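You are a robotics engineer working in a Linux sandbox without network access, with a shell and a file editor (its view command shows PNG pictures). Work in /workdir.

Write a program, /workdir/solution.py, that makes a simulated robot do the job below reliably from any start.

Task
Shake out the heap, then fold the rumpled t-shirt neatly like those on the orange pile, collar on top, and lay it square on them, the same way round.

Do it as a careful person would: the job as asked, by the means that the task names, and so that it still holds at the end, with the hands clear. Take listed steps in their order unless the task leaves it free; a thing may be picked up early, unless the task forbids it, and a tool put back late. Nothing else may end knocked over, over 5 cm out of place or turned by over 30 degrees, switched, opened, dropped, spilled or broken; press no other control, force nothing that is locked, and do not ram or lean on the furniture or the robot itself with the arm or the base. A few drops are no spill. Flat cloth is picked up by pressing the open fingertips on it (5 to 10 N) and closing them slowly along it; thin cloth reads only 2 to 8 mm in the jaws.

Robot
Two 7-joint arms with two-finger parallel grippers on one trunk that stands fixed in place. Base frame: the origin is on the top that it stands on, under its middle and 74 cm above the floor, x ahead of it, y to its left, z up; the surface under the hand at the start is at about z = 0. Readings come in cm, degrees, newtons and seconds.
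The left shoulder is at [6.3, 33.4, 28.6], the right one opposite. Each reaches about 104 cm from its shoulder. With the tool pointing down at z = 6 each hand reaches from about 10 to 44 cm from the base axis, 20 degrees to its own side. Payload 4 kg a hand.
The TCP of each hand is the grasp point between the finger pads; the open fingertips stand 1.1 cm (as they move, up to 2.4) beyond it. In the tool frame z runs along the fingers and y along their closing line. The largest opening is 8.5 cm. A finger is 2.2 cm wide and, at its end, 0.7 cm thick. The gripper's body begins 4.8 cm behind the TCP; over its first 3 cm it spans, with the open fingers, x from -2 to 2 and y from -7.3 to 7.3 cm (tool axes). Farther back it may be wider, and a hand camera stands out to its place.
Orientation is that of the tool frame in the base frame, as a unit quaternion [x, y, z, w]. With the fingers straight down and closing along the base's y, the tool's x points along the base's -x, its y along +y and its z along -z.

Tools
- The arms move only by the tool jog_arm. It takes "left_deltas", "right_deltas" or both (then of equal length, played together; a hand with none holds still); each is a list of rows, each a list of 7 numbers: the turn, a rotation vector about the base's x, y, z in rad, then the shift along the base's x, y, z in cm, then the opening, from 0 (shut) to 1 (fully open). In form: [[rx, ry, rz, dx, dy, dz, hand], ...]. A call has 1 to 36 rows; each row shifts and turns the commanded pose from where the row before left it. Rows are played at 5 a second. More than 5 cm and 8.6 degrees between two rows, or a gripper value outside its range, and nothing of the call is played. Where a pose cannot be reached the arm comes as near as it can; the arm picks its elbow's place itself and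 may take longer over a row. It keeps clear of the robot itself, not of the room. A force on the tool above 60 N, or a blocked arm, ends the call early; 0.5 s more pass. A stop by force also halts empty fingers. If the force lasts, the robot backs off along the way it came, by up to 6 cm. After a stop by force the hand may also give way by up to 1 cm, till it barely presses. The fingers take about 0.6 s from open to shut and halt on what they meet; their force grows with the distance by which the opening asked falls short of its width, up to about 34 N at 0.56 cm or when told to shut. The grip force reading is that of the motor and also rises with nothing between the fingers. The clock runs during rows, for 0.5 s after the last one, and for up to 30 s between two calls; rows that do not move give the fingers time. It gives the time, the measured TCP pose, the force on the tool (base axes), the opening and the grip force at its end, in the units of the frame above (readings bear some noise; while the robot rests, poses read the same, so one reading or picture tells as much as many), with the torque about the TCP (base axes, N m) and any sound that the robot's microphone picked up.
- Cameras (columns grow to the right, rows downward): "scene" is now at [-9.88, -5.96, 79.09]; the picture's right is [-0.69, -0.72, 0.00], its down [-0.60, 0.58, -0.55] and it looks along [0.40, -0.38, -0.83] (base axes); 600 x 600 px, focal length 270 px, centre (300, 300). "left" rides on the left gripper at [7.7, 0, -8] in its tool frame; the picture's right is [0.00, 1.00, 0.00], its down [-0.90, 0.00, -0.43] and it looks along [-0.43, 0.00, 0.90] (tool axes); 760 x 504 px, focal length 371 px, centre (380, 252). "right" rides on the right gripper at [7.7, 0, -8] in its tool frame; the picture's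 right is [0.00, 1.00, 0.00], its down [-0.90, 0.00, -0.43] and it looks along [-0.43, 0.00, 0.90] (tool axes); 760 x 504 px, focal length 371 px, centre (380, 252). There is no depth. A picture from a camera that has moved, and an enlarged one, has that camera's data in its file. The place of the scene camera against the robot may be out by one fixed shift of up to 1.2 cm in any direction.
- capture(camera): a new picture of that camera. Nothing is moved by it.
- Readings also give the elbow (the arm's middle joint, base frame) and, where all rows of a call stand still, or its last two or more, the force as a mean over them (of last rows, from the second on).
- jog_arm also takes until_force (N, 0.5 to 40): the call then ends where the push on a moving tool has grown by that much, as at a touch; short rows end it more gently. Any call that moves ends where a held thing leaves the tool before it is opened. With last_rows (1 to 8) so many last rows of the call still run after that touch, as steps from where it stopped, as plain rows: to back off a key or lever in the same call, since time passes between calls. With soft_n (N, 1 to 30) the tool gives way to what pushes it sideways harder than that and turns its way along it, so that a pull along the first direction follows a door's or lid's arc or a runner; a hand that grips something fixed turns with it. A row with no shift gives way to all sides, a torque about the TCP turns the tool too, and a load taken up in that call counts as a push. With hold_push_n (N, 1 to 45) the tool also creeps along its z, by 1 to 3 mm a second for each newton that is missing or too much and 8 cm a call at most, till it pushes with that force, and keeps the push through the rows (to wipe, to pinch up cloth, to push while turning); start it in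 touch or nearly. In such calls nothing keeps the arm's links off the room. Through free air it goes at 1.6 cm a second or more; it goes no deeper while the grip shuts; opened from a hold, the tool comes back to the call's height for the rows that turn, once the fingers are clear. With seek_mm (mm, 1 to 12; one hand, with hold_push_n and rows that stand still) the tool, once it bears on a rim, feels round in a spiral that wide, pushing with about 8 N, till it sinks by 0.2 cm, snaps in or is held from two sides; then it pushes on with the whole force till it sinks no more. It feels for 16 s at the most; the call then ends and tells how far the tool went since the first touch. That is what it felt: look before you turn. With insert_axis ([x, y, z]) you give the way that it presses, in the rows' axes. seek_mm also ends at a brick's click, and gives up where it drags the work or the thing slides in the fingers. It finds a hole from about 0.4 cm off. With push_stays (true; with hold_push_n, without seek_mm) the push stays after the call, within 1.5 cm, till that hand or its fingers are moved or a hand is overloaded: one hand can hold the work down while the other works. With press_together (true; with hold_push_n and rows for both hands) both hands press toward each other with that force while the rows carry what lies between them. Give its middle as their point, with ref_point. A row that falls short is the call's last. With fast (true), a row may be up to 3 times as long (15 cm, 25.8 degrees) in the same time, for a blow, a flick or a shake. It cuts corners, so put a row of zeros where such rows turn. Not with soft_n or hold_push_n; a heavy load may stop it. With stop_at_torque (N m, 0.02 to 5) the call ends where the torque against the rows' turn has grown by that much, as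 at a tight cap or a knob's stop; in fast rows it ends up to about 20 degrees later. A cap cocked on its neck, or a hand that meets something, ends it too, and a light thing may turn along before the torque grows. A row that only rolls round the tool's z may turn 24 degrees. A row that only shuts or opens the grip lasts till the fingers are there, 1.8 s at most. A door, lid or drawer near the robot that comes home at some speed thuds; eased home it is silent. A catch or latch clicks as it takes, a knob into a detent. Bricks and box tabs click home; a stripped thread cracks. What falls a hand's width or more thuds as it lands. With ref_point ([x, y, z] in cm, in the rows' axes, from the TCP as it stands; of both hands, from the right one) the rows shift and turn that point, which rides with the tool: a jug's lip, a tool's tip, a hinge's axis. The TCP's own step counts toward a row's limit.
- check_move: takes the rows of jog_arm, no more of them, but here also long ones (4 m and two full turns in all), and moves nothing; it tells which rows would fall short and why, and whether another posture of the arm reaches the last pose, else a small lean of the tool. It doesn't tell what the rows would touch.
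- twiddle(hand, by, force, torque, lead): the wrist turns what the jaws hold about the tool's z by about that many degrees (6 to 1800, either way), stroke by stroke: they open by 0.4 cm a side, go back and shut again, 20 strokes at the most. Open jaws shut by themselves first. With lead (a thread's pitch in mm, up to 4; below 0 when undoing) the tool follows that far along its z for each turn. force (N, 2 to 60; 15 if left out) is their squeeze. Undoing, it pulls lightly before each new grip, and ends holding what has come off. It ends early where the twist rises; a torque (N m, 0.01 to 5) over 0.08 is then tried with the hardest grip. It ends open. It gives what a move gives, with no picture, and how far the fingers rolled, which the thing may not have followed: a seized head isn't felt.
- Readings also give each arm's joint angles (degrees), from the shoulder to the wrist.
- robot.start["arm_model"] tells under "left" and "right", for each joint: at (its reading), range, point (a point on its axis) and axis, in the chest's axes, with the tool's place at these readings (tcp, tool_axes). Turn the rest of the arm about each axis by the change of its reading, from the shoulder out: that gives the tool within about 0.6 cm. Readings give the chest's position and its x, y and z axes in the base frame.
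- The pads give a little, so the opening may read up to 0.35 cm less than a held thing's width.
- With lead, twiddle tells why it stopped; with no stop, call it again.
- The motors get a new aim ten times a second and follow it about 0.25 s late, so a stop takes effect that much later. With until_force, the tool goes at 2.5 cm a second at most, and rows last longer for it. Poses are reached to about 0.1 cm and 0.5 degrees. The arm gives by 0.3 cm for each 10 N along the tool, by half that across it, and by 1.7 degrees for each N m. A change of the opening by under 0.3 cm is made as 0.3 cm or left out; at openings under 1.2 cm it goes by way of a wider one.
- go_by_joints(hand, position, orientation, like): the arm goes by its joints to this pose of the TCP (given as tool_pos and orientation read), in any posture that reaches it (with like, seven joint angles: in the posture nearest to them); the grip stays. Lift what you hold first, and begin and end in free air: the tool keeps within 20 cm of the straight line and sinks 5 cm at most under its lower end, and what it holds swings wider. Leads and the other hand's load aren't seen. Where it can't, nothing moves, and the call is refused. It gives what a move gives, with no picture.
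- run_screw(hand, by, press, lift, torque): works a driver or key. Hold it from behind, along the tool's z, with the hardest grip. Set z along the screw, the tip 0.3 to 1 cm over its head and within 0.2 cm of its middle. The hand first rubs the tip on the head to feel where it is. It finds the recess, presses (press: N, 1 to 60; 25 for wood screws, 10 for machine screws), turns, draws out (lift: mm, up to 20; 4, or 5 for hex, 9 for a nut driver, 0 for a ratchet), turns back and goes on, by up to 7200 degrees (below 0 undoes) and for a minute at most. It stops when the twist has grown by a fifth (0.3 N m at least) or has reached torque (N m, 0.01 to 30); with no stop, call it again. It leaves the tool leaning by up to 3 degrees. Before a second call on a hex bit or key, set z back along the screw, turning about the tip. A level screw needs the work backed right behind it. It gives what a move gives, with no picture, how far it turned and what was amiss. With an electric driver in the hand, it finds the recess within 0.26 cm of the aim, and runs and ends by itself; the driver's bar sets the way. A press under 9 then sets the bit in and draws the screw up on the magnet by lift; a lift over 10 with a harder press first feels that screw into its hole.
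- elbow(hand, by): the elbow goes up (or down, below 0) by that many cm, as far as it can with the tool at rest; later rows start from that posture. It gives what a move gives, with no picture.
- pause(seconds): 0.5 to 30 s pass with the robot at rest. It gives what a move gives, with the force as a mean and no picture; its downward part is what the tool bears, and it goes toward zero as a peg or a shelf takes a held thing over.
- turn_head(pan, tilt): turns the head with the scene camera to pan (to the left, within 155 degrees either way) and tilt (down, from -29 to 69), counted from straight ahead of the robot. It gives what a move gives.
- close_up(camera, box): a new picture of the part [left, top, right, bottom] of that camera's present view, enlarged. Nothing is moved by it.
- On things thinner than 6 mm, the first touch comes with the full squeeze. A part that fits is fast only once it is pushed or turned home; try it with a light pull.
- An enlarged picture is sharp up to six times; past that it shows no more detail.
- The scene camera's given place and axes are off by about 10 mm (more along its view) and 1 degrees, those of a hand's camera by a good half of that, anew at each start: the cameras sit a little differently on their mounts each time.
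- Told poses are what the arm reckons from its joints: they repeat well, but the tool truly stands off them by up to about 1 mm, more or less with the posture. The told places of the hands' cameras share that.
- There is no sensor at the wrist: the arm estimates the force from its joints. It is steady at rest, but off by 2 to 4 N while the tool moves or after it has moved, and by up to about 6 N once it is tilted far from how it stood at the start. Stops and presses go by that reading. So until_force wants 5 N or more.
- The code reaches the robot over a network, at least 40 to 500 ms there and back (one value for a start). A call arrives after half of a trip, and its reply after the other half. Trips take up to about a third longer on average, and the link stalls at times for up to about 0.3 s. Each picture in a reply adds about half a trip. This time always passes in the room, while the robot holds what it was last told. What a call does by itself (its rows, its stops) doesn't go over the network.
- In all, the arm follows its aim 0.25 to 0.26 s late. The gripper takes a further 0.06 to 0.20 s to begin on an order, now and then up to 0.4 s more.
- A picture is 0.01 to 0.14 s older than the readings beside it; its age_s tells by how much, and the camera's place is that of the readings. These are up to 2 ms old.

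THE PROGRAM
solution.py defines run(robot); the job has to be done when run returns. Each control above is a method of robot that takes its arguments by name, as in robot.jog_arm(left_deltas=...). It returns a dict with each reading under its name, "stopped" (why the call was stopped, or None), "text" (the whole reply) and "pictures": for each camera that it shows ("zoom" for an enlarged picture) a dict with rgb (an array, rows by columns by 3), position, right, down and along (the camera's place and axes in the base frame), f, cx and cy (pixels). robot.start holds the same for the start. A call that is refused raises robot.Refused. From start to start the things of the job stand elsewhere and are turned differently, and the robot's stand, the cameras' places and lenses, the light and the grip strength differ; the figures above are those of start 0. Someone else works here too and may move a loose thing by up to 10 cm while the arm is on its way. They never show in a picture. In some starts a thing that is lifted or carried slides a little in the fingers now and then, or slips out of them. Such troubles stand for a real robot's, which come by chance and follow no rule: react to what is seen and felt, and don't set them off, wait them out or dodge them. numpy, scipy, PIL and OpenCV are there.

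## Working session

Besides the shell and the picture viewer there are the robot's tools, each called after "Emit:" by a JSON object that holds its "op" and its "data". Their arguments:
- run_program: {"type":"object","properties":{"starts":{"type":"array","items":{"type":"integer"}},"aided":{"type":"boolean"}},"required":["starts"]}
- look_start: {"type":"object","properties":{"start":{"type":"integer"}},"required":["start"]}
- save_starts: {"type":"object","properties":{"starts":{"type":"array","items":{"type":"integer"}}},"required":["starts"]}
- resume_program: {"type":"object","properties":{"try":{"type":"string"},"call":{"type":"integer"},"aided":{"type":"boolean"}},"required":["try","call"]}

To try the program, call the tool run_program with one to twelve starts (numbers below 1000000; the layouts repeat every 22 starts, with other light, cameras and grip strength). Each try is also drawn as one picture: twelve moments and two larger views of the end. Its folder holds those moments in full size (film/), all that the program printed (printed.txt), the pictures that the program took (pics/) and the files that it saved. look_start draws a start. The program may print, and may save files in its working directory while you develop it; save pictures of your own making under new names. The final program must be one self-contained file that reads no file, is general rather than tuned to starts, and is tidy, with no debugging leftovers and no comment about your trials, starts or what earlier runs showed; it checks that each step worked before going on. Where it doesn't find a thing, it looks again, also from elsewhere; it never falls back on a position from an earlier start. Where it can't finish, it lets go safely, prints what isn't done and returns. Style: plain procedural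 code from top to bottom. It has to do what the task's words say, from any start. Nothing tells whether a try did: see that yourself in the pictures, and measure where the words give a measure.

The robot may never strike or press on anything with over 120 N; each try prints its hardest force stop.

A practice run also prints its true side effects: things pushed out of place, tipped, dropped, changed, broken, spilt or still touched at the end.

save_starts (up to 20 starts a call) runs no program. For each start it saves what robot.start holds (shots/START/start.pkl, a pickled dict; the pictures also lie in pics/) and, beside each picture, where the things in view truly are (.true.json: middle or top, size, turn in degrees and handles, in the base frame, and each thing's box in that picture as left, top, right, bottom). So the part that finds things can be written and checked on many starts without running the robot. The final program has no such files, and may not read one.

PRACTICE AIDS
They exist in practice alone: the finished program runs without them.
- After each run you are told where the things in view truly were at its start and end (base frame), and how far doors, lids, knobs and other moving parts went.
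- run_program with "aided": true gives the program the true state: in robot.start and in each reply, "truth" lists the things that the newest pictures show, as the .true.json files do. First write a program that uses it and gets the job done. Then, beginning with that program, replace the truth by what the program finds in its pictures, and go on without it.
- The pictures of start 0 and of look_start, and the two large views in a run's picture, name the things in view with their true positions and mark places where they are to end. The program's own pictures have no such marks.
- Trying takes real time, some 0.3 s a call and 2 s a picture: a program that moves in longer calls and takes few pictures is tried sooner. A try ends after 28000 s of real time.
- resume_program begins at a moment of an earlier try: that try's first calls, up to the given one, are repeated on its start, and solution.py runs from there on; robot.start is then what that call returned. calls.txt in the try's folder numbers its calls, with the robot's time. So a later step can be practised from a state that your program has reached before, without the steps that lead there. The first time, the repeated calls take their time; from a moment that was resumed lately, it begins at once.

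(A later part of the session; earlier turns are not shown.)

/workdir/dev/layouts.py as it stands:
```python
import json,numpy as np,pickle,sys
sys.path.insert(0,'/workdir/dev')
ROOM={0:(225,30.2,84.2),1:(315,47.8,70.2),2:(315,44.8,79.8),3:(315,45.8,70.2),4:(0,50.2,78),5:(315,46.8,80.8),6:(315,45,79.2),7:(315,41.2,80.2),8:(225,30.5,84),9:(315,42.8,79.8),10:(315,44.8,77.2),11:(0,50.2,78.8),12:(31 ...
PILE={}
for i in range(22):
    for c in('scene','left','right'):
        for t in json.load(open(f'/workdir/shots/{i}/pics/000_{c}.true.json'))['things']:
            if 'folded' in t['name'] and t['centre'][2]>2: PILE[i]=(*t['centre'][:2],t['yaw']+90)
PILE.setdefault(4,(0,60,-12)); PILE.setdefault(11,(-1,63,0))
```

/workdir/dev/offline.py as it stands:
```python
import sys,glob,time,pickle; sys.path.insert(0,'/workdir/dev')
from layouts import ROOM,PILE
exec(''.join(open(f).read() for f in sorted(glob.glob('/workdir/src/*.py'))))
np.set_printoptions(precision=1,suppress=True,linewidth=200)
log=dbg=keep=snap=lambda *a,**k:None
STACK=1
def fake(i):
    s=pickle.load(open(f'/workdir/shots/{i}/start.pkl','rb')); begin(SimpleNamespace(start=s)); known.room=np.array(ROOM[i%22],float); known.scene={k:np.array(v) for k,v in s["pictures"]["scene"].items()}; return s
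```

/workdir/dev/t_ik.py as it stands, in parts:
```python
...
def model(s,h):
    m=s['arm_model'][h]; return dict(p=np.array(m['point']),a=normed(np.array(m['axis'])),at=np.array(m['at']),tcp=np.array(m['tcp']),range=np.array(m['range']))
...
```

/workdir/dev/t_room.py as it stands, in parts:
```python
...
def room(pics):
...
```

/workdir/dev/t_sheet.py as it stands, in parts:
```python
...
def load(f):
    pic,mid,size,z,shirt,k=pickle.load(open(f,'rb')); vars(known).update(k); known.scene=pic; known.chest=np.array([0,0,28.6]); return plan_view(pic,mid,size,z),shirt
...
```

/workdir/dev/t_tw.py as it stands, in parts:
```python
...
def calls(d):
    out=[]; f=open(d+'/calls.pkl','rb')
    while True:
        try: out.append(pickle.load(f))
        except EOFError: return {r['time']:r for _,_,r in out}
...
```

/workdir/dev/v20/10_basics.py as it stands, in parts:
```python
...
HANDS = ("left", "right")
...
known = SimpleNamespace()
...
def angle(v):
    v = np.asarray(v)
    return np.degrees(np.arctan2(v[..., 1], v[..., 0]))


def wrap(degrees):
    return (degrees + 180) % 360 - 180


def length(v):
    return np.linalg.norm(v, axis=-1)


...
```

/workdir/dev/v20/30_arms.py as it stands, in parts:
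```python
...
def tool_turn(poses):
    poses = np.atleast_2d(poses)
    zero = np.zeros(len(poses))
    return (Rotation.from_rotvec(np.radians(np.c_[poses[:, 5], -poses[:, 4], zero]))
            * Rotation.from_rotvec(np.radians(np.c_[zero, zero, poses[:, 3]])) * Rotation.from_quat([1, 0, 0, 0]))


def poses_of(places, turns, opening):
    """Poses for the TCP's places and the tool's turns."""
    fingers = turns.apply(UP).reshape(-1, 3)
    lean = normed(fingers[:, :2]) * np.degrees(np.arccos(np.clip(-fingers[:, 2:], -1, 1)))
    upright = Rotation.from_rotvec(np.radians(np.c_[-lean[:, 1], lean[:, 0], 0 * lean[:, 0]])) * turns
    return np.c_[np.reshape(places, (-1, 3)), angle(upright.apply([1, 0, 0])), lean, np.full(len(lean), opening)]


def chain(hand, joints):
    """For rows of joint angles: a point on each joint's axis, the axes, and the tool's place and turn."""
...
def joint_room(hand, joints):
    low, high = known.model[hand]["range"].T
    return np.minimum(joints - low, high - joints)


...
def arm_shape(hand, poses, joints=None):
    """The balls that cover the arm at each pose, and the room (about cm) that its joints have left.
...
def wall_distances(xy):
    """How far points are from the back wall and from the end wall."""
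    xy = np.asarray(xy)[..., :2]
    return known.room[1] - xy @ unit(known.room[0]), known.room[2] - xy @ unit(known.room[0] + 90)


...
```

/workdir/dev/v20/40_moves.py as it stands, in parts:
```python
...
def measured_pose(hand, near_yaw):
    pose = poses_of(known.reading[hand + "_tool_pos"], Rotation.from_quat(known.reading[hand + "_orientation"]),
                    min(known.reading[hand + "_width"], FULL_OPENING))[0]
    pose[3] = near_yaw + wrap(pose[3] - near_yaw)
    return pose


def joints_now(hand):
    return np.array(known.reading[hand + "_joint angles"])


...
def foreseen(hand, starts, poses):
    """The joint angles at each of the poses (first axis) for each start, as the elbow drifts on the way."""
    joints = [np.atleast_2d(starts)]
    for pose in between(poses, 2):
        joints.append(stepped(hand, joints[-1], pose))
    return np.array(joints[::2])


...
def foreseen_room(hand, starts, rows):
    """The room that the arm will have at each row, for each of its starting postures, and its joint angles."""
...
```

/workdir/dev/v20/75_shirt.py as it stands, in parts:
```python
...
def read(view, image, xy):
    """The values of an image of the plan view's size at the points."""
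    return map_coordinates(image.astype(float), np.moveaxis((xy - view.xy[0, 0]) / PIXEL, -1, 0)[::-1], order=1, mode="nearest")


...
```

```bash
cd /workdir; grep -n -A14 '^\[80 ' runs/020_start14/log.txt | grep -v '  own' | cut -c1-420; cat dev/t_swing.py; cat dev/t_dry.py
```

```text
184:[80 jog_arm11 t=211.7 wall=8/1660] L[47.4 14.2 10.2] y-42 l-1,-1 w3.48 F[-0.5  0.4 -0.8] R[21.  26.4 10.5] y-57 l-12,15 w3.48 F[ 0.9  0.9 -4.2]  
185-[81 jog_arm3 t=213.4 wall=6/1667] L[43.1 14.3  2.8] y-42 l-1,-1 w3.48 F[-0.2 -0.3  0.5] R[20.9 30.6  3.1] y-57 l-12,15 w3.48 F[-0.6  0.6 -1.3]  
187-[82 jog_arm14 t=217.0 wall=46/1713] L[42.1 13.1  2.6] y-42 l-1,-1 w0.2 F[2.1 1.6 5.3] R[19.6 30.5  2.8] y-57 l-12,16 w0.6 F[2.7 2.6 8.1]  
189-PINCH [0.6, 0.2]
190-[83 jog_arm11 t=220.6 wall=67/1780] L[46.  14.8 30.7] y-42 l-0,-55 w0.2 F[ 2.1 -0.5 -2.8] R[23.  28.9 25.4] y-57 l-11,17 w0.52 F[-1.4  0.2 -3.7]  
191-      ELBOW left off by 20 [-53.0, 40.5, -69.1, 103.8, -21.1, 52.7, 46.7]
193-[84 jog_arm19 t=225.7 wall=63/1844] L[34.2  3.  56.6] y95 l-0,-55 w0.2 F[ 0.9 -1.3 -2.6] R[ 37.5 -31.8  47.7] y80 l0,20 w0.48 F[-0.7 -0.4 -3.1] stopped in row 19 (right hand): the arm was blocked (upper arm on something outside); the commanded pose is now the measured one ['the right upper arm leant on something, up to 76 N', 'hardest press of base, trunk or arm so far: 74 N']
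195-FAILED a hand was held up with the shirt in it ['hang_by_side', 'take_side', 'carry', 'follow']
196-[85 jog_arm5 t=227.7 wall=23/1867] R[ 37.5 -32.3  54.9] y76 l-2,19 w3.48 F[ 1.1 -1.  -3.6]  ['the right upper arm leant on something, up to 42 N', 'hardest press of base, trunk or arm so far: 74 N']
197-      ELBOW right off by 11 [-62.8, 18.9, -78.3, 55.0, -0.4, 117.4, 61.6]
exec(open('/workdir/dev/offline.py').read())
import re
for d in sorted(sum([glob.glob(f'/workdir/runs/{r}_start*') for r in sys.argv[1:]],[])):
    I=int(d.split('start')[-1]); s=fake(I%22)
    v=pickle.load(open(sorted(glob.glob(d+'/view_*'))[-1],'rb'))[-1]; known.room=v['room']; known.shoulder=v['shoulder']
    f=open(d+'/calls.pkl','rb'); prev=None; N=0; tight=0
    while True:
        try: n,k,r=pickle.load(f)
        except EOFError: break
        if n=='jog_arm' and prev is not None:
            known.reading=prev
            for h in HANDS: known.pose[h]=measured_pose(h,angle(prev[h+'_tool_pos']-known.shoulder[h])+joints_now(h)[6]*known.model[h]['axis'][6][2])
            rows={}
            for h in HANDS:
                if h+'_deltas' in k:
                    P=[known.pose[h]]; R=tool_turn(P[0])
                    for row in k[h+'_deltas']:
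                        R=Rotation.from_rotvec(row[:3])*R; p=poses_of(P[-1][:3]+row[3:6],R,row[6]*8.5)[0]; p[3]=P[-1][3]+wrap(p[3]-P[-1][3]); P.append(p)
                    rows[h]=np.array(P)
            for h in rows:
                room,j=foreseen_room(h,joints_now(h),rows); N+=1
                e=length(chain(h,j[-1])[0][0,3]-r[h+'_elbow']); tight+=room.min()<0
                if room.min()<0.3:
                    b=arm_shape(h,rows[h],j[:,0])[0]
                    print(d[14:],r['time'],h,len(rows[h])-1,'off',round(e),'room',room.min().round(1),room.argmin(),'walls',room_clearance(b).min().round(1),'jr',joint_room(h,j[:,0]).min(0).round()[[0,3,5,6]],'j6',abs(j[:,0,5]).min().round(),'j2',abs(j[:,0,1]).min().round(),'end wall',np.minimum(*wall_distances(r[h+'_elbow'])).round(),'reach' in r['text'],j[room.argmin(),0].round(),rows[h][room.argmin(),:6].round())
        prev=r

import os,sys; sys.path.insert(0,'/workdir/dev')
exec(open('/workdir/solution.py').read().replace("open('log.txt','a')","open('/dev/null','a')")); exec(open('/workdir/dev/fakebot.py').read())
from layouts import *
import json,time
V=os.environ.get('V')
def short(a):
    k=a[0]
    return f'spread {a[4]:.0f}' if k=='spread' else f'take {a[2]:.0f}' if k=='take side' else f'Z{a[1]}{a[2][0]} {a[3]} {a[4].round()} {a[-1]}' if k=='first fold' else f'B {a[2]}' if k=='second fold' else ' '.join(map(str,a))
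def low():
    if b.low[0]<-1.5: print('LOW',b.low[0],b.low[1],b.low[2][:3],end=' | ')
    if b.short: print('SHORT',b.short,end=' | ')
    b.low=(9,None); b.short=0
snap=dbg=save_state=lambda *a,**k:None
def take_tip(hand,expected):
    travel({hand:viewing_poses(hand,at(expected,0),38,{})[0]}); way=angle(expected-fingertips(OTHER[hand])[:2])
    pinch(plan_strokes({hand: at([expected] * 3, [0, 15, 30])}, way, 30)[1],way)
def watch(middle,size,z): stand_back(at(middle,z),0.4*size); return SimpleNamespace(pic=None)
take_picture=scene_picture=measure_pile=lambda *a:None
plan_view=lambda *a:SimpleNamespace(pic=None,seen=np.ones(1))
W=SimpleNamespace()
_tfc=take_far_corner
def take_far_corner(view,hand):
    if W.n>5: raise SystemError('no side')
    return _tfc(view,hand)
def shirt_view(v):
    low(); W.n+=1
    if W.n>14: raise SystemError('loop')
    xy=square(known.shirt,90); poly=placed(W.poly,W.frame)
    m=cv2.fillPoly(np.zeros(xy.shape[:2],np.uint8),[np.round((poly-xy[0,0])/PIXEL).astype(np.int32)],1)>0
    return SimpleNamespace(xy=xy,shirt=m,seen=m|True,pic=known.scene,z=0,rim=xy[m&(signed_distance(~m)<1.5*PIXEL)])
def log(*a):
    k=a[0]
    if k=='FAILED':
        W.n+=1; W.fails+=1
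        if W.fails>int(os.environ.get('F',2)): print(*a); raise SystemError('failed')
    if k=='trail frame': W.frame=a[1]; W.poly=np.array([[-1,0],[4,-6],[38,-7],[42,0],[38,7],[4,6]]); W.sheet=False
    if k=='spread':
        W.opts[tuple(placed(a[3][None,:2]*[0,15],a[2])[0].round(3))]=a
    if k=='first fold': W.frame=a[4]+W.rng.normal(0,1,3)*[1,1,2]; W.poly=ONCE_FOLDED*[a[1],1]; W.held=a[8]; W.sheet=False
    if k in('places','places spread','places stacking','  option'):
        if V: print(*a)
    elif k=='! limit': print('LIM',a[1][0],a[2],end=' | ')
    elif k=='! fold':
        print('B' if len(W.poly)>4 else 'S',a[1],end=' | ')
    elif k in('! move','! straighten') or not str(k).startswith(('[','  ','stretch','trail','!','PINCH','FRAME','shirt area','spread','pile')): print(short(a),end=' | ')
_fo=fold_over
def fold_over(*a):
    _fo(*a); W.poly=STRIP if len(W.poly)>4 else STRIP*[1,.51]
_spread=spread
def spread(tip):
    W.opts={}; _spread(tip); a=W.opts[tuple(known.shirt.round(3))]
    print(f'spread {a[1]:.0f}+{a[4]:.0f} sw{a[5]} {a[6][0]}{a[7][0]}',end=' | ')
    W.sheet=True; W.frame,W.side=a[2],a[3][1]; W.hem=SIGNS[tip]*(1 if MODE<2 else -1); W.poly=SHEET*[W.hem,W.side]
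def fitted_sides(view):
    return [(placed(SHEET_GRIPS*[W.hem,W.side],W.frame),W.frame[2]+angle(np.array([31*W.hem,18*W.side])))] if W.sheet else []
def find_face(pic,z,w,near): return 1,near
def stretch(most): return min(most,38) if most<50 else 53
def printed(v,b): return b&False
def face(*a): pass
def dev_again():
    DEV.shirt=dict(top_z=0,corners=0)
    if os.environ.get("PAT"): pat([8,0]); pat([-8,0]); low()
    return False
known.pile_face=None
def look_down(target,size,z,hands=HANDS,distance=42,f=look_down): f(target,size,z,hands,distance); return SimpleNamespace(pic=None)
def facing_side(h,s): return -W.held
def check_stack(f): low(); print('DONE',end=' ')
def survey():
    known.room=np.array(ROOM[i%22],float); known.pile=np.array(PILE[i],float); known.pile_size=np.array([23,21.]); known.pile_top=4.1
    known.scene={k:np.array(v) for k,v in b.start['pictures']['scene'].items()}
    if i==4: known.pile=np.array([0.1,54.8,-22])
    if abs(wrap(known.pile[2]-known.room[0]))>90: known.pile[2]+=180
    return []
def find_pile_and_heap(p):
    travel({h:viewing_poses(h,at([35,15*SIGNS[h]],0),42,{})[0] for h in HANDS[:1]})
    W.frame=np.r_[[np.array(t['centre'][:2]) for t in json.load(open(f'/workdir/shots/{i}/pics/000_scene.true.json'))['things'] if 'club' in t['name']][0],0]
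    W.poly=10*unit(np.arange(0,360,30)); known.shirt=W.frame[:2]
def disk(name):
    f0=globals()[name].__wrapped__
    def f(*a):
        p=f'/tmp/cache/{i}_{name}_{"_".join(map(str,a))}.pkl'
        if not os.path.exists(p): pickle.dump(f0(*a),open(p,'wb'))
        return pickle.load(open(p,'rb'))
    f.cache_clear=lambda:None; globals()[name]=f
os.makedirs('/tmp/cache',exist_ok=True)
_travel=travel
def travel(*o):
    try: _travel(*o)
    except Failed:
        pickle.dump(({k:v for k,v in vars(known).items() if k!='robot'},o),open(f'/tmp/stuck{i}.pkl','wb')); raise
_sr=safe_rows
def safe_rows(rows):
    try: return _sr(rows)
    except Failed:
        for h in rows:
            r,j=foreseen_room(h,joints_now(h),rows); balls=arm_shape(h,rows[h],j[:,0])[0]
            if os.environ.get('T'): print('\nSAFE',h,r[0],room_clearance(balls),'\n',j[:4,0],'\n',rows[h][:4],(np.minimum(*wall_distances(balls))-RADII)[1])
        raise
for n in('first_fold_places','spread_places'): disk(n)
_pc=plan_carry
def plan_carry(starts,ends,outward=None,slack=15,turn=None):
    c,p=_pc(starts,ends,outward,slack,turn)
    if c>float(os.environ.get('C',1e9)):
        print('\n  carry',round(c),[f.name for f in _tb.extract_stack()][-5:-1])
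        for h in p:
            r=clearance(h,p[h],other_shape(h,p)); r0=clearance(h,p[h])
            for q,a,a0 in zip(p[h],r,r0): print('     ',h,q.round()[:6],round(a,1),round(a0,1))
    return c,p
for a in sys.argv[1:]:
    i,MODE=map(int,a.split('.')); W.n=W.fails=0; W.rng=np.random.default_rng(i*4+MODE); W.sheet=False; W.held=1 if MODE%2==0 else -1
    for f in list(globals().values()):
        if hasattr(f,'cache_clear'): f.cache_clear()
    b=Bot(i); t=time.time(); print(a,end=': ')
    try: _run(b)
    except Exception: print('    EXC',_tb.format_exc().strip().split('\n')[-1],[(f.name,f.lineno) for f in _tb.extract_tb(sys.exc_info()[2])][-3:])
    print('cpu',round(time.time()-t,1),'sim',b.r['time'],'resets',b.resets,flush=True)
```

```bash
cd /workdir; cat dev/offline.py; cat > dev/t_14.py <<'E'
exec(open('/workdir/dev/offline.py').read())
d='/workdir/runs/020_start14'; s=fake(14)
v=pickle.load(open(sorted(glob.glob(d+'/view_*'))[-1],'rb'))[-1]; known.room=v['room']; known.shoulder=v['shoulder']
print(known.room)
f=open(d+'/calls.pkl','rb'); prev=None
while True:
    n,k,r=pickle.load(f)
    if r['time'] in (220.6,225.7):
        known.reading=prev
        for h in HANDS: known.pose[h]=measured_pose(h,angle(prev[h+'_tool_pos']-known.shoulder[h])+joints_now(h)[6]*known.model[h]['axis'][6][2])
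        rows={}
        for h in HANDS:
            P=[known.pose[h]]; R=tool_turn(P[0])
            for row in k[h+'_deltas']:
                R=Rotation.from_rotvec(row[:3])*R; p=poses_of(P[-1][:3]+row[3:6],R,row[6]*8.5)[0]; p[3]=P[-1][3]+wrap(p[3]-P[-1][3]); P.append(p)
            rows[h]=np.array(P)
        h='right'; room,j=foreseen_room(h,joints_now(h),rows); b=arm_shape(h,rows[h],j[:,0])[0]
        for i in range(0,len(b),2): print(i,j[i,0].round(),b[i,-4].round(),np.round(wall_distances(b[i,-4]),1),room[0,i].round(1))
        print('actual',r[h+'_joint angles'],r[h+'_elbow'],wall_distances(r[h+'_elbow']),chain(h,r[h+'_joint angles'])[0][0].round())
        if r['time']>225: break
    prev=r
E
python3 dev/t_14.py
```

```text
import sys,glob,time,pickle; sys.path.insert(0,'/workdir/dev')
from layouts import ROOM,PILE
exec(''.join(open(f).read() for f in sorted(glob.glob('/workdir/src/*.py'))))
np.set_printoptions(precision=1,suppress=True,linewidth=200)
log=dbg=keep=snap=lambda *a,**k:None
STACK=1
def fake(i):
    s=pickle.load(open(f'/workdir/shots/{i}/start.pkl','rb')); begin(SimpleNamespace(start=s)); known.room=np.array(ROOM[i%22],float); known.scene={k:np.array(v) for k,v in s["pictures"]["scene"].items()}; return s
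[225.4  29.9  83.8]
0 [  72.   55.    4.   76.  -31.   41. -105.] [17. -0. 53.] [41.6 71.5] 1.3
2 [  73.   53.    5.   77.  -30.   43. -106.] [16. -1. 54.] [40.6 71.3] 1.8
4 [  73.   50.    6.   77.  -30.   44. -107.] [16. -2. 55.] [39.5 71. ] 1.6
6 [  73.   48.    6.   77.  -29.   46. -108.] [15. -3. 57.] [38.5 70.6] 1.3
8 [  73.   44.    8.   72.  -27.   56. -111.] [15. -5. 59.] [36.7 69.3] 1.7
10 [  72.   41.    9.   63.  -25.   67. -113.] [15. -7. 60.] [35.7 68.1] 2.4
actual [70.7, 40.9, 9.3, 60.0, -24.8, 71.8, -114.5] [15.6, -7.1, 60.32] (np.float64(35.759553791228875), np.float64(67.70902771407646)) [[  6. -33.  16.]
 [  7. -33.  29.]
 [ 12. -20.  45.]
 [ 16.  -7.  60.]
 [ 25.  11.  56.]
 [ 29.  21.  55.]
 [ 26.  25.  39.]]
0 [  71.   41.    9.   60.  -25.   72. -114.] [16. -7. 60.] [35.7 67.6] 2.9
2 [ 65.  31.   7.  68. -22.  74. -97.] [ 16. -13.  64.] [31.4 63.1] 6.7
4 [ 58.  23.   5.  71. -21.  79. -79.] [ 15. -19.  67.] [27.1 59.3] 10.8
6 [ 49.  17.   4.  71. -20.  86. -61.] [ 15. -24.  69.] [23.1 56.6] 9.0
8 [ 39.  12.   4.  76. -21.  90. -35.] [ 13. -28.  70.] [19.1 54.9] 7.9
10 [ 29.   9.   7.  77. -21.  96.  -8.] [ 12. -30.  70.] [16.6 54. ] 6.4
12 [ 19.   8.  11.  75. -21. 103.  20.] [ 12. -32.  70.] [15.9 53.1] 4.6
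14 [ 13.   6.  13.  77. -20. 104.  41.] [ 10. -33.  70.] [13.8 53.6] 4.4
16 [  7.   4.  16.  77. -20. 106.  64.] [  9. -33.  71.] [12.5 54.1] 4.0
18 [  1.   3.  19.  76. -20. 108.  86.] [  9. -34.  71.] [12.  54.1] 3.5
actual [-71.6, 12.3, -72.0, 73.1, -7.9, 104.5, 74.1] [7.71, -41.19, 69.8] (np.float64(5.943654248946153), np.float64(49.39530787116893)) [[  6. -33.  16.]
 [  5. -33.  29.]
 [  6. -38.  49.]
 [  8. -41.  70.]
 [ 28. -42.  75.]
 [ 38. -42.  77.]
 [ 38. -37.  61.]]
```

```bash
cd /workdir; cat > dev/t_drift.py <<'E'
exec(open('/workdir/dev/offline.py').read())
out=[]
for d in sorted(glob.glob('/workdir/runs/020_start*')):
    I=int(d.split('start')[-1]); s=fake(I%22)
    v=pickle.load(open(sorted(glob.glob(d+'/view_*'))[-1],'rb'))[-1]; known.room=v['room']; known.shoulder=v['shoulder']
    f=open(d+'/calls.pkl','rb'); prev=None
    while True:
        try: n,k,r=pickle.load(f)
        except EOFError: break
        if n=='jog_arm' and prev is not None:
            known.reading=prev
            for h in HANDS:
                known.pose[h]=measured_pose(h,angle(prev[h+'_tool_pos']-known.shoulder[h])+joints_now(h)[6]*known.model[h]['axis'][6][2])
                if h+'_deltas' in k:
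                    P=[known.pose[h]]; R=tool_turn(P[0])
                    for row in k[h+'_deltas']:
                        R=Rotation.from_rotvec(row[:3])*R; p=poses_of(P[-1][:3]+row[3:6],R,row[6]*8.5)[0]; p[3]=P[-1][3]+wrap(p[3]-P[-1][3]); P.append(p)
                    j=foreseen(h,joints_now(h),np.array(P))[:,0]
                    e=length(chain(h,j[-1])[0][0,3]-r[h+'_elbow'])
                    out.append((I,r['time'],h=='left',e,abs(j[:,1]).min(),joint_room(h,j).min(),len(P)-1,min(wall_distances(r[h+'_elbow'])),abs(j[:,5]).min()))
        prev=r
out=np.array(out,float); np.save('/tmp/drift.npy',out)
for lo,hi in((0,4),(4,8),(8,12),(12,18),(18,30),(30,99)):
    m=(out[:,4]>=lo)&(out[:,4]<hi); print(lo,hi,m.sum(),np.percentile(out[m,3],[50,90,97,100]).round(1))
print(out[out[:,3]>5]); print('near wall'); print(out[out[:,7]<10])
E
python3 dev/t_drift.py
```

```text
0 4 951 [ 0.1  0.6  2.  33.4]
4 8 680 [ 0.1  0.5  1.6 15.5]
8 12 302 [0.1 0.4 1.1 6. ]
12 18 550 [ 0.1  0.5  3.1 18.7]
18 30 723 [ 0.2  0.5  1.2 19.4]
30 99 744 [ 0.2  0.5  0.8 19.9]
[[  0.   26.5   0.    5.7   2.8  31.4   8.   12.1  63.8]
 [  0.  402.5   0.    6.    8.4  17.8   8.   24.6  40.5]
 [  0.  562.5   0.    6.3  14.5   9.4   5.   18.1  42.7]
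 [  1.  257.2   1.    9.8  20.4  35.4   8.   20.2  51.1]
 [  1.  429.5   1.    9.3   4.6  16.7  10.   47.6  46. ]
 [ 11.   45.6   1.   15.5   5.4  11.5  10.   26.   38.2]
 [ 11.  177.6   1.    7.7   2.9  12.7   9.   36.2  32.4]
 [ 11.  216.1   1.   17.1   2.1   1.3  17.    9.   38.7]
 [ 11.  286.6   0.    7.1   6.2   3.3   7.   25.2   3. ]
 [ 11.  343.    1.   11.9  26.6   4.3   8.   35.6  91.3]
 [ 11.  360.3   0.    7.    4.6  31.7   9.   35.2  64.6]
 [ 11.  420.3   1.   19.2   1.8   2.9  18.   34.3  29. ]
 [ 11.  495.4   1.   18.7  13.5   6.7   8.   19.2  33.5]
 [ 12.   52.4   1.   13.5  20.1  30.4   8.   15.6  39.8]
 [ 12.  443.9   1.   33.4   0.1   0.6  23.    7.8   0.7]
 [ 14.   48.6   0.    7.6  13.3  11.8   6.    8.2  46. ]
 [ 14.  107.9   0.   14.5   6.9  34.1   8.   25.   60.5]
 [ 14.  166.5   0.    6.    4.4  33.    7.   15.1  60.8]
 [ 14.  225.7   0.    7.6   3.3   6.   19.    5.9  71.8]
 [ 14.  498.8   1.    7.4   6.8  22.6  12.   42.7  49.4]
 [ 14.  580.7   0.   11.3   6.7  28.5   9.   22.   58.7]
 [ 17.   48.9   1.    8.   18.5  30.1   9.   26.7  40.5]
 [ 17.  494.5   1.   17.1   0.3  16.7  11.   44.9  44.9]
 [ 19.  318.4   1.   25.7   1.2  21.3  20.   33.3   8.6]
 [ 19.  368.3   1.    8.2  13.1  10.9  12.   53.2  32.2]
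 [ 21.  394.8   1.   16.6  19.4   7.4  22.   44.9  31.5]
 [ 21.  394.8   0.    6.5  13.6   7.3  22.   26.4  32.2]
 [  3.  192.    1.    6.4   4.   11.4   9.   45.8  52.1]
 [  4.   20.    1.   16.9   0.2  21.8   9.   43.4  87.6]
 [  4.   52.8   1.    8.3   7.1  14.6  11.   24.5  40.8]
 [  4.  211.4   0.   11.8   6.1  22.2  18.   43.4  45.6]
 [  4.  270.1   1.    8.7  15.6   1.4   8.   34.5  91.6]
 [  4.  278.1   0.   19.4  19.5   9.9   4.   30.4  22.2]
 [  4.  284.2   0.   19.9  45.8   5.6   5.   26.5   3.3]
 [  4.  424.2   1.   17.3   0.2  14.8  12.   50.2  44.6]
 [  4.  442.3   0.    8.    5.8   6.6   7.   28.6  26. ]
 [  4.  508.4   1.   13.    0.6  12.8  18.   30.5  65.2]
 [  4.  615.7   0.    5.2   9.5   9.3   8.   54.4  85.2]
 [  8.  215.9   0.    5.8   8.7  22.    9.   29.3  44.5]
 [  8.  435.3   1.    9.    4.7  19.6  12.   38.9  46.4]]
near wall
[[  1.  330.8   0.    0.4  60.9  57.7  14.    9.9  48.1]
 [ 10.  102.8   0.    0.3  15.3  45.5  11.    9.2  47.4]
 [ 11.  216.1   1.   17.1   2.1   1.3  17.    9.   38.7]
 [ 12.  443.9   1.   33.4   0.1   0.6  23.    7.8   0.7]
 [ 14.   30.7   0.    0.6   4.1  20.6  10.    9.7  56.1]
 [ 14.   48.6   0.    7.6  13.3  11.8   6.    8.2  46. ]
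 [ 14.  225.7   0.    7.6   3.3   6.   19.    5.9  71.8]
 [ 14.  227.7   0.    3.4  12.3   0.8   5.    5.5 104.5]
 [ 14.  232.    0.    0.2  11.8  -2.4   9.    7.3  66.2]
 [  3.  192.    0.    0.1   5.   12.    9.    9.6  29.4]
 [  3.  622.6   0.    0.3   4.9  14.9   9.    9.6  45.5]
 [  3.  624.3   0.    0.1  25.2  11.5   3.    9.4  33.2]
 [  3.  627.9   0.    0.4  36.2  11.3  14.    8.5  32.8]
 [  3.  670.3   0.    4.5   5.9  23.7   6.   10.   39.2]
 [  4.  477.4   0.    0.4  25.2  12.7  23.    9.6   8.8]]
```

```bash
cd /workdir; for d in runs/020_start*; do echo -n "${d##*start}: "; grep -e '  stretch' -e 'take side' -e '^spread' $d/log.txt | awk '/stretch/{printf "%s/%s ",$2,$3; p=1; next} p{printf "| "; p=0} END{print ""}'; done | cut -c1-900
```

```text
0: 39.0/2.2 41.6/2.8 44.2/2.3 46.8/2.4 49.3/2.3 51.8/5.0 | 35.5/2.2 38.1/3.6 40.5/5.0 | 38.8/0.8 41.4/2.5 44.1/1.6 46.5/2.9 49.3/2.7 51.8/3.2 54.3/3.9 | 39.0/1.9 41.6/2.2 44.1/2.5 46.8/2.6 49.3/2.8 51.8/3.7 54.3/7.5 | 38.9/2.5 41.5/3.0 44.0/3.0 46.7/3.2 49.3/3.0 51.8/2.7 54.4/5.6 | 39.1/0.8 41.7/1.5 44.3/1.8 46.8/2.8 49.3/4.9 | 38.9/2.0 41.4/3.0 44.1/3.4 46.7/3.7 49.2/2.9 51.8/3.8 54.3/4.7 
1: 38.9/1.1 41.6/1.3 44.2/2.0 46.7/2.3 49.3/2.4 51.9/3.8 | 39.0/0.2 41.6/1.3 44.1/1.6 46.7/1.3 49.4/2.3 51.9/1.5 54.6/2.7 57.0/4.1 | 38.7/4.2 | 38.9/1.2 41.6/1.2 44.1/1.1 46.8/2.2 49.3/3.4 51.8/5.1 | 35.6/0.6 38.2/1.2 40.7/1.2 43.3/3.3 | 35.6/1.1 38.2/0.9 40.8/2.5 43.2/5.0 | 39.1/1.6 41.7/1.3 44.3/1.1 46.9/1.4 49.5/2.5 52.0/4.3 | 35.5/0.5 38.0/1.1 40.4/4.4 
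10: 39.0/0.9 41.6/1.7 44.3/0.6 46.8/1.0 48.1/2.1 49.4/2.0 50.6/1.8 52.0/1.0 53.3/2.6 | 35.4/1.0 38.0/2.6 40.3/4.6 | 38.9/0.2 41.6/1.4 44.2/1.6 46.8/2.2 48.0/1.7 49.3/2.8 | 39.0/0.3 41.6/0.7 44.2/0.9 46.8/0.7 48.1/1.1 49.4/1.1 50.7/1.4 52.0/1.4 | 38.9/1.4 41.5/1.6 44.1/0.8 46.7/0.8 48.0/0.7 49.3/0.7 50.6/0.6 51.9/1.1 53.1/2.6 54.4/4.0 | 35.5/1.2 38.1/2.6 40.5/4.9 | 35.6/0.7 38.2/1.6 40.6/3.7 
11: 39.1/0.9 41.7/1.1 44.2/3.1 46.7/4.9 | 35.5/-0.7 38.2/0.2 40.6/3.2 | 39.0/-0.7 41.6/1.4 44.2/0.5 46.9/0.5 49.3/2.1 51.9/3.6 | 39.0/0.0 41.6/1.6 44.1/1.0 46.7/1.2 49.3/1.2 51.8/3.0 | 39.0/-1.4 41.5/1.8 44.0/0.4 46.7/1.4 49.3/1.7 51.8/2.9 | 35.6/-0.1 38.1/1.8 40.7/3.5 | 39.1/1.1 41.6/-0.2 44.3/1.8 46.7/2.1 49.0/5.4 
12: 38.8/-0.2 41.6/0.6 44.2/1.6 46.8/1.4 49.3/2.8 | 39.0/1.3 41.4/2.3 43.8/5.5 | 35.5/0.8 38.1/0.2 40.7/1.1 43.3/0.6 45.9/0.8 48.5/1.0 | 38.9/-0.1 41.5/0.1 44.1/0.3 46.8/0.2 49.3/0.8 51.9/1.7 54.4/3.2 | 39.0/-0.6 41.6/0.1 44.1/0.4 46.8/-0.0 49.4/0.1 51.9/1.0 54.4/2.1 56.9/5.2 | 38.9/-0.0 41.5/0.3 44.1/0.2 46.7/-0.0 49.4/0.1 51.9/0.9 54.6/0.6 57.1/1.7 | 35.4/-0.0 37.9/3.8 | 35.4/0.2 37.9/2.1 40.3/4.5 | 35.6/1.0 38.1/2.5 | 39.1/0.0 41.7/0.3 44.3/0.3 46.9/0.3 49.5/0.9 52.0/1.4 54.5/3.7 
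14: 38.5/5.9 | 39.2/0.6 41.7/1.1 44.2/0.7 46.8/1.5 49.4/1.2 52.0/1.8 54.6/2.3 57.0/3.3 | 39.0/0.8 41.6/0.9 44.1/1.2 46.5/4.2 | 35.6/-0.5 38.1/1.9 40.6/4.3 | 39.0/-0.1 41.6/-0.1 44.2/0.8 46.7/0.8 49.4/0.6 51.9/2.0 54.3/3.9 | 35.4/0.4 38.0/0.5 40.6/2.1 43.1/2.7 45.4/5.8 | 39.0/1.1 41.5/1.3 44.0/2.2 46.3/5.1 | 38.9/-0.4 41.6/-0.0 44.1/0.8 46.7/0.7 49.4/0.2 52.0/1.2 54.5/2.5 | 35.5/0.2 38.1/0.4 40.5/2.2 42.8/6.2 
17: 39.1/0.8 41.6/1.7 44.2/0.7 46.8/0.8 48.1/2.0 49.4/2.6 | 35.6/2.2 38.0/4.3 40.3/7.0 | 39.0/1.3 41.7/1.6 44.1/0.6 46.8/1.4 49.4/1.0 52.0/1.6 54.4/2.8 57.0/3.1 | 35.5/1.5 38.0/2.6 40.5/4.3 | 39.0/0.9 41.7/1.3 44.2/1.8 46.9/1.9 49.4/1.6 52.0/1.9 53.3/1.9 54.6/2.6 55.9/3.2 57.2/4.2 | 35.7/0.8 38.2/0.6 40.7/3.2 
19: 38.9/-0.2 41.5/-0.1 44.2/-0.3 46.8/0.5 49.4/0.1 51.9/1.7 54.4/3.1 | 35.6/-0.7 38.1/0.3 40.6/2.6 | 39.0/0.8 41.6/0.2 44.2/0.3 46.8/1.2 49.3/1.4 51.9/2.4 54.2/5.1 | 35.5/-0.1 38.0/1.1 40.6/3.9 | 39.1/0.7 41.6/2.4 44.2/4.9 | 38.9/0.4 41.5/0.4 44.2/0.3 46.8/0.3 49.3/1.4 51.9/2.5 54.2/4.1 | 39.0/-0.5 41.6/-0.4 44.1/0.6 46.7/0.7 49.3/1.8 51.5/5.6 
21: 38.9/0.2 41.6/0.7 44.1/0.9 46.7/1.3 49.4/1.4 51.8/2.1 54.3/2.9 | 38.8/0.9 41.5/1.7 44.0/1.0 46.7/1.5 49.2/1.2 51.9/1.1 54.4/1.0 57.0/3.3 | 35.5/0.3 38.1/1.9 40.6/1.4 43.0/4.0 | 35.4/0.5 38.1/1.8 40.5/3.2 
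3: 39.0/-0.4 41.7/-0.1 44.2/0.3 46.9/1.1 49.3/1.4 51.9/2.1 54.4/5.9 | 35.4/0.5 38.0/1.4 40.5/1.8 43.1/3.3 | 39.1/-0.3 41.7/-0.4 44.2/0.0 46.9/1.3 49.5/0.5 52.1/1.2 54.6/1.8 57.1/3.2 | 35.4/2.8 37.8/5.6 | 39.1/0.1 41.6/-0.0 44.2/0.3 46.8/-0.1 49.4/1.1 52.0/2.2 54.5/3.7 | 35.6/0.3 38.2/1.2 40.7/2.2 43.2/3.9 | 39.0/-0.7 41.6/0.3 44.2/-0.6 46.8/1.0 49.3/1.8 51.8/3.8 | 35.5/0.0 38.2/1.5 40.7/3.1 
4: 39.1/1.4 41.6/2.0 44.2/2.4 46.7/2.8 49.2/4.1 | 35.4/0.2 38.1/1.9 40.7/1.5 43.2/3.3 | 39.0/0.7 41.5/1.5 44.1/1.1 46.8/1.7 49.4/2.2 52.0/1.8 54.5/3.9 | 39.0/0.5 41.5/1.5 44.2/0.7 46.6/2.1 49.3/2.2 51.9/3.8 | 35.6/1.5 38.2/2.1 40.6/3.0 43.0/6.8 | 38.9/0.5 41.4/1.7 44.1/2.2 46.6/2.6 49.1/4.6 
8: 38.9/1.1 41.5/1.9 44.2/0.7 46.7/0.2 49.3/1.5 51.9/1.7 54.4/2.7 56.8/5.1 | 38.8/3.5 40.9/8.0 | 39.0/0.4 41.7/1.3 44.3/1.2 46.9/1.9 49.4/2.7 51.8/5.3 | 35.5/1.4 38.1/1.3 40.7/2.1 43.2/2.5 45.7/5.2 | 35.5/2.7 38.2/2.7 40.7/2.1 43.3/2.1 45.9/2.5 48.5/3.3 | 39.1/1.0 41.7/0.8 44.3/0.5 46.9/1.0 49.4/1.8 51.9/5.0 | 35.5/2.2 38.1/1.5 40.7/1.7 43.3/2.9 45.8/5.6 | 39.0/-0.4 41.7/1.9 44.3/2.4 46.9/2.3 49.3/3.1 | 35.5/2.8 38.1/4.5 | 35.6/1.0 38.1/3.5 | 39.0/0.8 41.5/1.4 44.1/1.0 46.8/1.9 49.2/2.3 51.6/4.6 | 35.6/2.8 38.2/2.6 40.5/4.8 
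```

```bash
cd /workdir; grep -n -A22 '^\[209 ' runs/020_start12/log.txt | grep -v '  own' | cut -c1-520; python3 - <<'E'
import pickle
f=open('/workdir/runs/020_start12/calls.pkl','rb')
while True:
    try: n,k,r=pickle.load(f)
    except EOFError: break
    if r['stopped'] and 'force' in str(r['stopped']): print(n,k,'\n',r['text']); print('PREV',p['text'])
    p=r
E
```

```text
504:[209 jog_arm3 t=521.2 wall=13/5086] L[9.1 9.8 3.1] y-19 l-18,8 w3.47 F[0.8 0.  1.3] R[ 29.5 -15.7   3.1] y131 l8,-6 w3.51 F[-0.4 -0.3 -0.5]  
506-[210 jog_arm14 t=524.9 wall=44/5129] L[ 9.6 11.4  2.8] y-19 l-18,7 w0.47 F[ 0.5 -3.   7.2] R[ 30.8 -14.6   2.7] y131 l8,-7 w0.51 F[-2.7 -2.2  9.4]  
508-PINCH [0.47, 0.51]
509-[211 jog_arm7 t=527.2 wall=32/5161] L[ 9.8 11.6 27.4] y-19 l-19,7 w0.43 F[ 1.4 -0.4  1.9] R[ 31.  -14.3  32.4] y131 l7,-7 w0.51 F[ 0.  -0.8 -0.2]  
511-[212 jog_arm11 t=531.3 wall=42/5204] L[46.6 18.5 47.8] y-79 l7,7 w0.43 F[-0.4 -0.4  1.7] R[ 34.3 -13.5  57.2] y71 l20,0 w0.47 F[-0.2  1.  -0.6]  
513-  stretch 35.6 1.0
514-[213 jog_arm1 t=532.3 wall=11/5215] L[47.  19.6 47.5] y-79 l7,8 w0.43 F[ 0.1 -2.8  1.5] R[ 33.8 -14.7  57.5] y71 l20,-0 w0.47 F[ 0.8  2.  -0.1]  
516-  stretch 38.1 2.5
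517-[214 jog_arm1 t=533.6 wall=17/5232] L[47.4 20.7 47.1] y-79 l7,7 w0.43 F[-0.2  1.   0.8] R[ 33.4 -15.6  57.8] y71 l20,-0 w0.0 F[ 0.6 -0.3  0.6] stopped in row 1 (right hand): the force on the tool passed its limit at 60 N (the readings are from after the stop); the commanded pose is now the measured one 
519-FAILED the shirt slipped from the fingers ['hang_by_side', 'stretch', 'follow']
520-[215 jog_arm5 t=536.7 wall=26/5257] R[ 32.3 -15.6  62.8] y72 l19,0 w3.47 F[1.  0.7 0.5]  ['right hand out of reach, approached as far as the arm can: row 5 (row 5: joint 6 at its end (1 is at the shoulder); short by 2.5 cm and 0.0 degrees)']
522-trail frame [ 53.4  18.  230. ]
523-[216 jog_arm2 t=538.3 wall=11/5268] L[48.1 20.5 47.2] y-79 l10,0 w0.43 F[-1.2 -1.   0.7]  
525-[217 jog_arm3 t=539.8 wall=11/5280] L[53.  17.9 47. ] y-79 l10,0 w0.43 F[-0.6  0.8  0.2]  
jog_arm {'left_deltas': [[0.0, 0.0, 0.0, 0.4305445410964097, 1.1782103210340509, -0.34125040299012, 0.0]], 'right_deltas': [[0.0, 0.0, 0.0, -0.4305445410964168, -1.178210321034049, 0.34125040299012, 0.0]]} 
 time: 533.6
left_tool_pos: [47.42, 20.67, 47.15]
left_orientation: [0.768, -0.634, 0.007, -0.091]
left_force: [-0.2, 1.0, 0.8]
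left_moment: [-0.25, -0.01, 0.01]
left_width: 0.43
left_grip_force: 4.7
left_joint angles: [20.8, 14.7, -3.9, 60.0, 11.1, 101.5, 57.2]
left_elbow: [16.11, 29.72, 69.3]
right_tool_pos: [33.41, -15.62, 57.81]
right_orientation: [0.799, 0.577, 0.137, 0.098]
right_force: [0.6, -0.3, 0.6]
right_moment: [-0.06, 0.06, -0.05]
right_width: 0.0
right_grip_force: 24.2
right_joint angles: [12.7, -3.1, -28.6, 61.2, 11.7, 106.3, 34.9]
right_elbow: [3.61, -34.2, 70.62]
left joints allow a turn about the tool's z of: [120.0, -240.0]
right joints allow a turn about the tool's z of: [210.0, -140.0]
chest position: [-0.0, -0.01, 28.57]
chest axes: [[1.0, 0.0, 0.0], [0.0, 1.0, 0.0], [0.0, 0.0, 1.0]]
head pan, tilt: [4.8, 65.1]
stops so far: 1, the hardest at 60 N
stopped in row 1 (right hand): the force on the tool passed its limit at 60 N (the readings are from after the stop); the commanded pose is now the measured one
PREV time: 532.3
left_tool_pos: [46.97, 19.58, 47.54]
left_orientation: [0.767, -0.635, 0.007, -0.09]
left_force: [0.1, -2.8, 1.5]
left_moment: [0.13, -0.18, -0.11]
left_width: 0.43
left_grip_force: 5.0
left_joint angles: [22.2, 15.0, -4.2, 58.9, 11.2, 102.6, 55.8]
left_elbow: [16.18, 29.38, 69.2]
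right_tool_pos: [33.82, -14.66, 57.45]
right_orientation: [0.802, 0.573, 0.138, 0.101]
right_force: [0.8, 2.0, -0.1]
right_moment: [-0.07, 0.22, -0.13]
right_width: 0.47
right_grip_force: 3.3
right_joint angles: [13.7, -1.8, -30.2, 61.0, 13.3, 105.9, 32.4]
right_elbow: [4.52, -34.0, 70.59]
left joints allow a turn about the tool's z of: [120.0, -240.0]
right joints allow a turn about the tool's z of: [200.0, -140.0]
chest position: [-0.0, -0.01, 28.57]
chest axes: [[1.0, 0.0, 0.0], [0.0, 1.0, 0.0], [0.0, 0.0, 1.0]]
head pan, tilt: [4.8, 65.1]
```

```bash
cd /workdir; cat dev/layouts.py | cut -c1-900; grep -h -e '^places ' -e '^! pile at' -e 'FRAME packet' runs/020_start4/log.txt runs/020_start11/log.txt | cut -c1-260; for i in 4 11; do python3 -c "
import json
for t in json.load(open('shots/$i/pics/000_scene.true.json'))['things']: print({k:v for k,v in t.items() if k in('name','centre','middle','size','turn','top','top_z')})"; done
```

```text
import json,numpy as np,pickle,sys
sys.path.insert(0,'/workdir/dev')
ROOM={0:(225,30.2,84.2),1:(315,47.8,70.2),2:(315,44.8,79.8),3:(315,45.8,70.2),4:(0,50.2,78),5:(315,46.8,80.8),6:(315,45,79.2),7:(315,41.2,80.2),8:(225,30.5,84),9:(315,42.8,79.8),10:(315,44.8,77.2),11:(0,50.2,78.8),12:(315,45.8,70.2),13:(315,44.8,79.8),14:(225,30.2,84.2),15:(315,44.2,78.8),16:(315,44.8,79.8),17:(315,45.2,75.2),18:(225,30,84.2),19:(315,45.2,79.8),20:(315,45,80.2),21:(315,45.2,79.2)}
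PILE={}
for i in range(22):
    for c in('scene','left','right'):
        for t in json.load(open(f'/workdir/shots/{i}/pics/000_{c}.true.json'))['things']:
            if 'folded' in t['name'] and t['centre'][2]>2: PILE[i]=(*t['centre'][:2],t['yaw']+90)
PILE.setdefault(4,(0,60,-12)); PILE.setdefault(11,(-1,63,0))
! pile at [ -0.3  55.  337.6] [22.7 20.7] 92 4.400000000000001
places stacking [34.  35.3 14.4 24.1]
places 1 left None False [(282, [18.0, 19.0, 180.0]), (333, [17.0, 26.0, 180.0]), (596, [27.0, 22.0, 170.0]), (726, [16.0, 15.0, 190.0])]
places stacking [20.9 19.9 14.5 17.7]
places 1 left None True [(119, [22.0, 16.0, 176.0]), (142, [24.0, 26.0, 170.0]), (252, [27.0, 18.0, 170.0]), (438, [21.0, 25.0, 180.0])]
places stacking [ 8.4 10.2 25.8  7.8]
places 1 right None False [(462, [31.0, -15.0, 10.0]), (654, [27.0, -25.0, 0.0]), (981, [19.0, 19.0, 180.0]), (990, [36.0, -21.0, 10.0])]
places stacking [ 7.7  9.5  7.5 25.8]
places 1 right None True [(595, [36.0, -27.0, 0.0]), (611, [38.0, -23.0, 10.0]), (956, [29.0, -22.0, 350.0]), (994, [19.0, 19.0, 180.0])]
places stacking [11.3 10.8 16.6 27. ]
places -1 left None False [(473, [30.0, 19.0, 170.0]), (606, [28.0, 26.0, 180.0]), (1009, [40.0, 14.0, 160.0]), (1526, [19.0, -21.0, 0.0])]
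places stacking [12.8 11.1 11.  13.9]
places -1 left None True [(514, [35.0, 22.0, 170.0]), (565, [37.0, 17.0, 168.0]), (1017, [31.0, 25.0, 180.0]), (1022, [27.0, -24.0, 10.0])]
places stacking [13.8 12.9 19.3 18.4]
places -1 right None False [(545, [26.0, -16.0, 10.0]), (601, [30.0, -16.0, 20.0]), (767, [25.0, -26.0, 10.0]), (860, [21.0, -27.0, 0.0])]
places stacking [15.9 13.2 16.3 17.8]
places -1 right None True [(250, [25.0, -18.0, 8.0]), (264, [25.0, -21.0, 10.0]), (370, [27.0, -28.0, 10.0]), (375, [25.0, -16.0, 10.0])]
places 1 left left False [(259, [17.0, 16.0, 170.0]), (282, [6.0, 21.0, 190.0]), (285, [47.0, 21.0, 90.0]), (357, [13.0, 19.0, 180.0])]
places 1 left left True [(71, [21.0, 17.0, 180.0]), (83, [23.0, 16.0, 170.0]), (108, [24.0, 15.0, 160.0]), (113, [21.0, 25.0, 180.0])]
places -1 left left False [(160, [5.0, 7.0, 270.0]), (320, [48.0, -7.0, 100.0]), (330, [48.0, 5.0, 100.0]), (395, [5.0, 1.0, 270.0])]
places 1 right left False [(217, [49.0, 0.0, 90.0]), (331, [47.0, -2.0, 70.0]), (376, [-0.0, -1.0, 260.0]), (403, [48.0, 7.0, 80.0])]
places 1 right left True [(169, [48.0, 5.0, 80.0]), (237, [49.0, 13.0, 90.0]), (371, [44.0, 14.0, 110.0]), (417, [2.0, -1.0, 260.0])]
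places -1 right left False [(106, [4.0, 7.0, 274.0]), (284, [47.0, -21.0, 90.0]), (388, [6.0, 26.0, 250.0]), (580, [3.0, 25.0, 270.0])]
places spread [(61, [47.0, -7.0, 90.0], np.int64(1), 22, 'left'), (73, [43.0, 2.0, 100.0], np.int64(1), 22, 'left'), (76, [15.0, -11.0, 110.0], np.int64(-1), 22, 'left'), (93, [17.0, 19.0, 70.0], np.int64(-1), 22, 'right'), (96, [15.0, 33.0, 70.0], np.int64(-1
FRAME packet [  21.4    1.8 -272.5]
! pile at [ -1.5  62.5 355.6] [23.  20.9] 93 3.600000000000001
places stacking [17.6 10.2 10.6  8.1]
places 1 left None False [(294, [20.0, 22.0, 176.0]), (535, [19.0, 47.0, 180.0]), (619, [25.0, 26.0, 170.0]), (631, [27.0, 38.0, 170.0])]
places stacking [13.4 16.8  9.1  7.5]
places 1 left None True [(113, [23.0, 21.0, 172.0]), (118, [23.0, 20.0, 170.0]), (308, [27.0, 24.0, 170.0]), (344, [27.0, 46.0, 170.0])]
places stacking [ 7.   7.5 14.9  6.7]
places 1 right None False [(462, [31.0, -15.0, 10.0]), (663, [27.0, -25.0, 0.0]), (1105, [19.0, 21.0, 180.0]), (1127, [36.0, -21.0, 10.0])]
places stacking [7.1 8.8 7.  8.5]
places 1 right None True [(522, [29.0, -28.0, 350.0]), (644, [36.0, -27.0, 0.0]), (818, [35.0, -33.0, 0.0]), (859, [37.0, -21.0, 0.0])]
places stacking [8.9 8.6 8.6 7.9]
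places -1 left None False [(453, [29.0, 15.0, 170.0]), (468, [30.0, 19.0, 170.0]), (819, [29.0, 25.0, 180.0]), (1067, [40.0, 14.0, 160.0])]
places stacking [ 9.9  8.   8.8 15.1]
places -1 left None True [(511, [35.0, 22.0, 170.0]), (835, [25.0, -22.0, 10.0]), (1276, [38.0, 43.0, 170.0]), (1333, [19.0, -21.0, 0.0])]
places stacking [ 9.6  8.2  8.2 15.1]
places -1 right None False [(621, [30.0, -16.0, 20.0]), (652, [24.0, -25.0, 6.0]), (850, [27.0, -20.0, 10.0]), (918, [19.0, -21.0, 0.0])]
places stacking [ 9.2 11.4  8.4  7.4]
places -1 right None True [(250, [21.0, -14.0, 4.0]), (266, [24.0, -18.0, 6.0]), (394, [27.0, -24.0, 10.0]), (493, [32.0, -15.0, 20.0])]
places 1 left left False [(259, [17.0, 16.0, 170.0]), (277, [47.0, 19.0, 90.0]), (354, [6.0, 18.0, 200.0]), (373, [45.0, 32.0, 100.0])]
places 1 left left True [(81, [19.0, 17.0, 180.0]), (84, [23.0, 16.0, 170.0]), (89, [19.0, 23.0, 180.0]), (104, [24.0, 15.0, 160.0])]
places -1 left left False [(151, [4.0, 4.0, 270.0]), (216, [47.0, -1.0, 90.0]), (320, [48.0, -7.0, 100.0]), (413, [47.0, -21.0, 90.0])]
places 1 right left False [(312, [50.0, 13.0, 90.0]), (357, [47.0, -2.0, 70.0]), (385, [-0.0, -1.0, 260.0]), (405, [48.0, 7.0, 80.0])]
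places 1 right left True [(97, [46.0, 8.0, 100.0]), (160, [44.0, 14.0, 110.0]), (178, [48.0, 5.0, 80.0]), (267, [49.0, 13.0, 90.0])]
places -1 right left False [(162, [48.0, -7.0, 100.0]), (203, [5.0, 5.0, 270.0]), (265, [47.0, -19.0, 90.0]), (362, [47.0, -25.0, 90.0])]
places spread [(61, [45.0, -5.0, 90.0], np.int64(1), 22, 'left'), (75, [15.0, -11.0, 110.0], np.int64(-1), 22, 'left'), (95, [15.0, 33.0, 70.0], np.int64(-1), 22, 'right'), (107, [17.0, 19.0, 70.0], np.int64(-1), 22, 'right'), (107, [15.0, 23.0, 110.0], np.int
FRAME packet [  20.     6.8 -278.1]
{'name': 'orange club t-shirt', 'centre': [31.5, 46.7, 3.5], 'top_z': 12.8}
{'name': 'orange club t-shirt', 'centre': [35.7, 58.4, 3.5], 'top_z': 12.8}
```

```bash
cd /workdir; ls runs/020_start4 | grep -v -e ^dbg -e ^view_ -e ^front; ls runs/020_start4/film | head -20
```

```text
calls.pkl
calls.txt
film
film.png
log.txt
pics
printed.txt
solution.py
00_0s.png
01_13s.png
02_34s.png
03_93s.png
04_130s.png
05_169s.png
06_206s.png
07_270s.png
08_340s.png
09_432s.png
10_508s.png
11_625s.png
```

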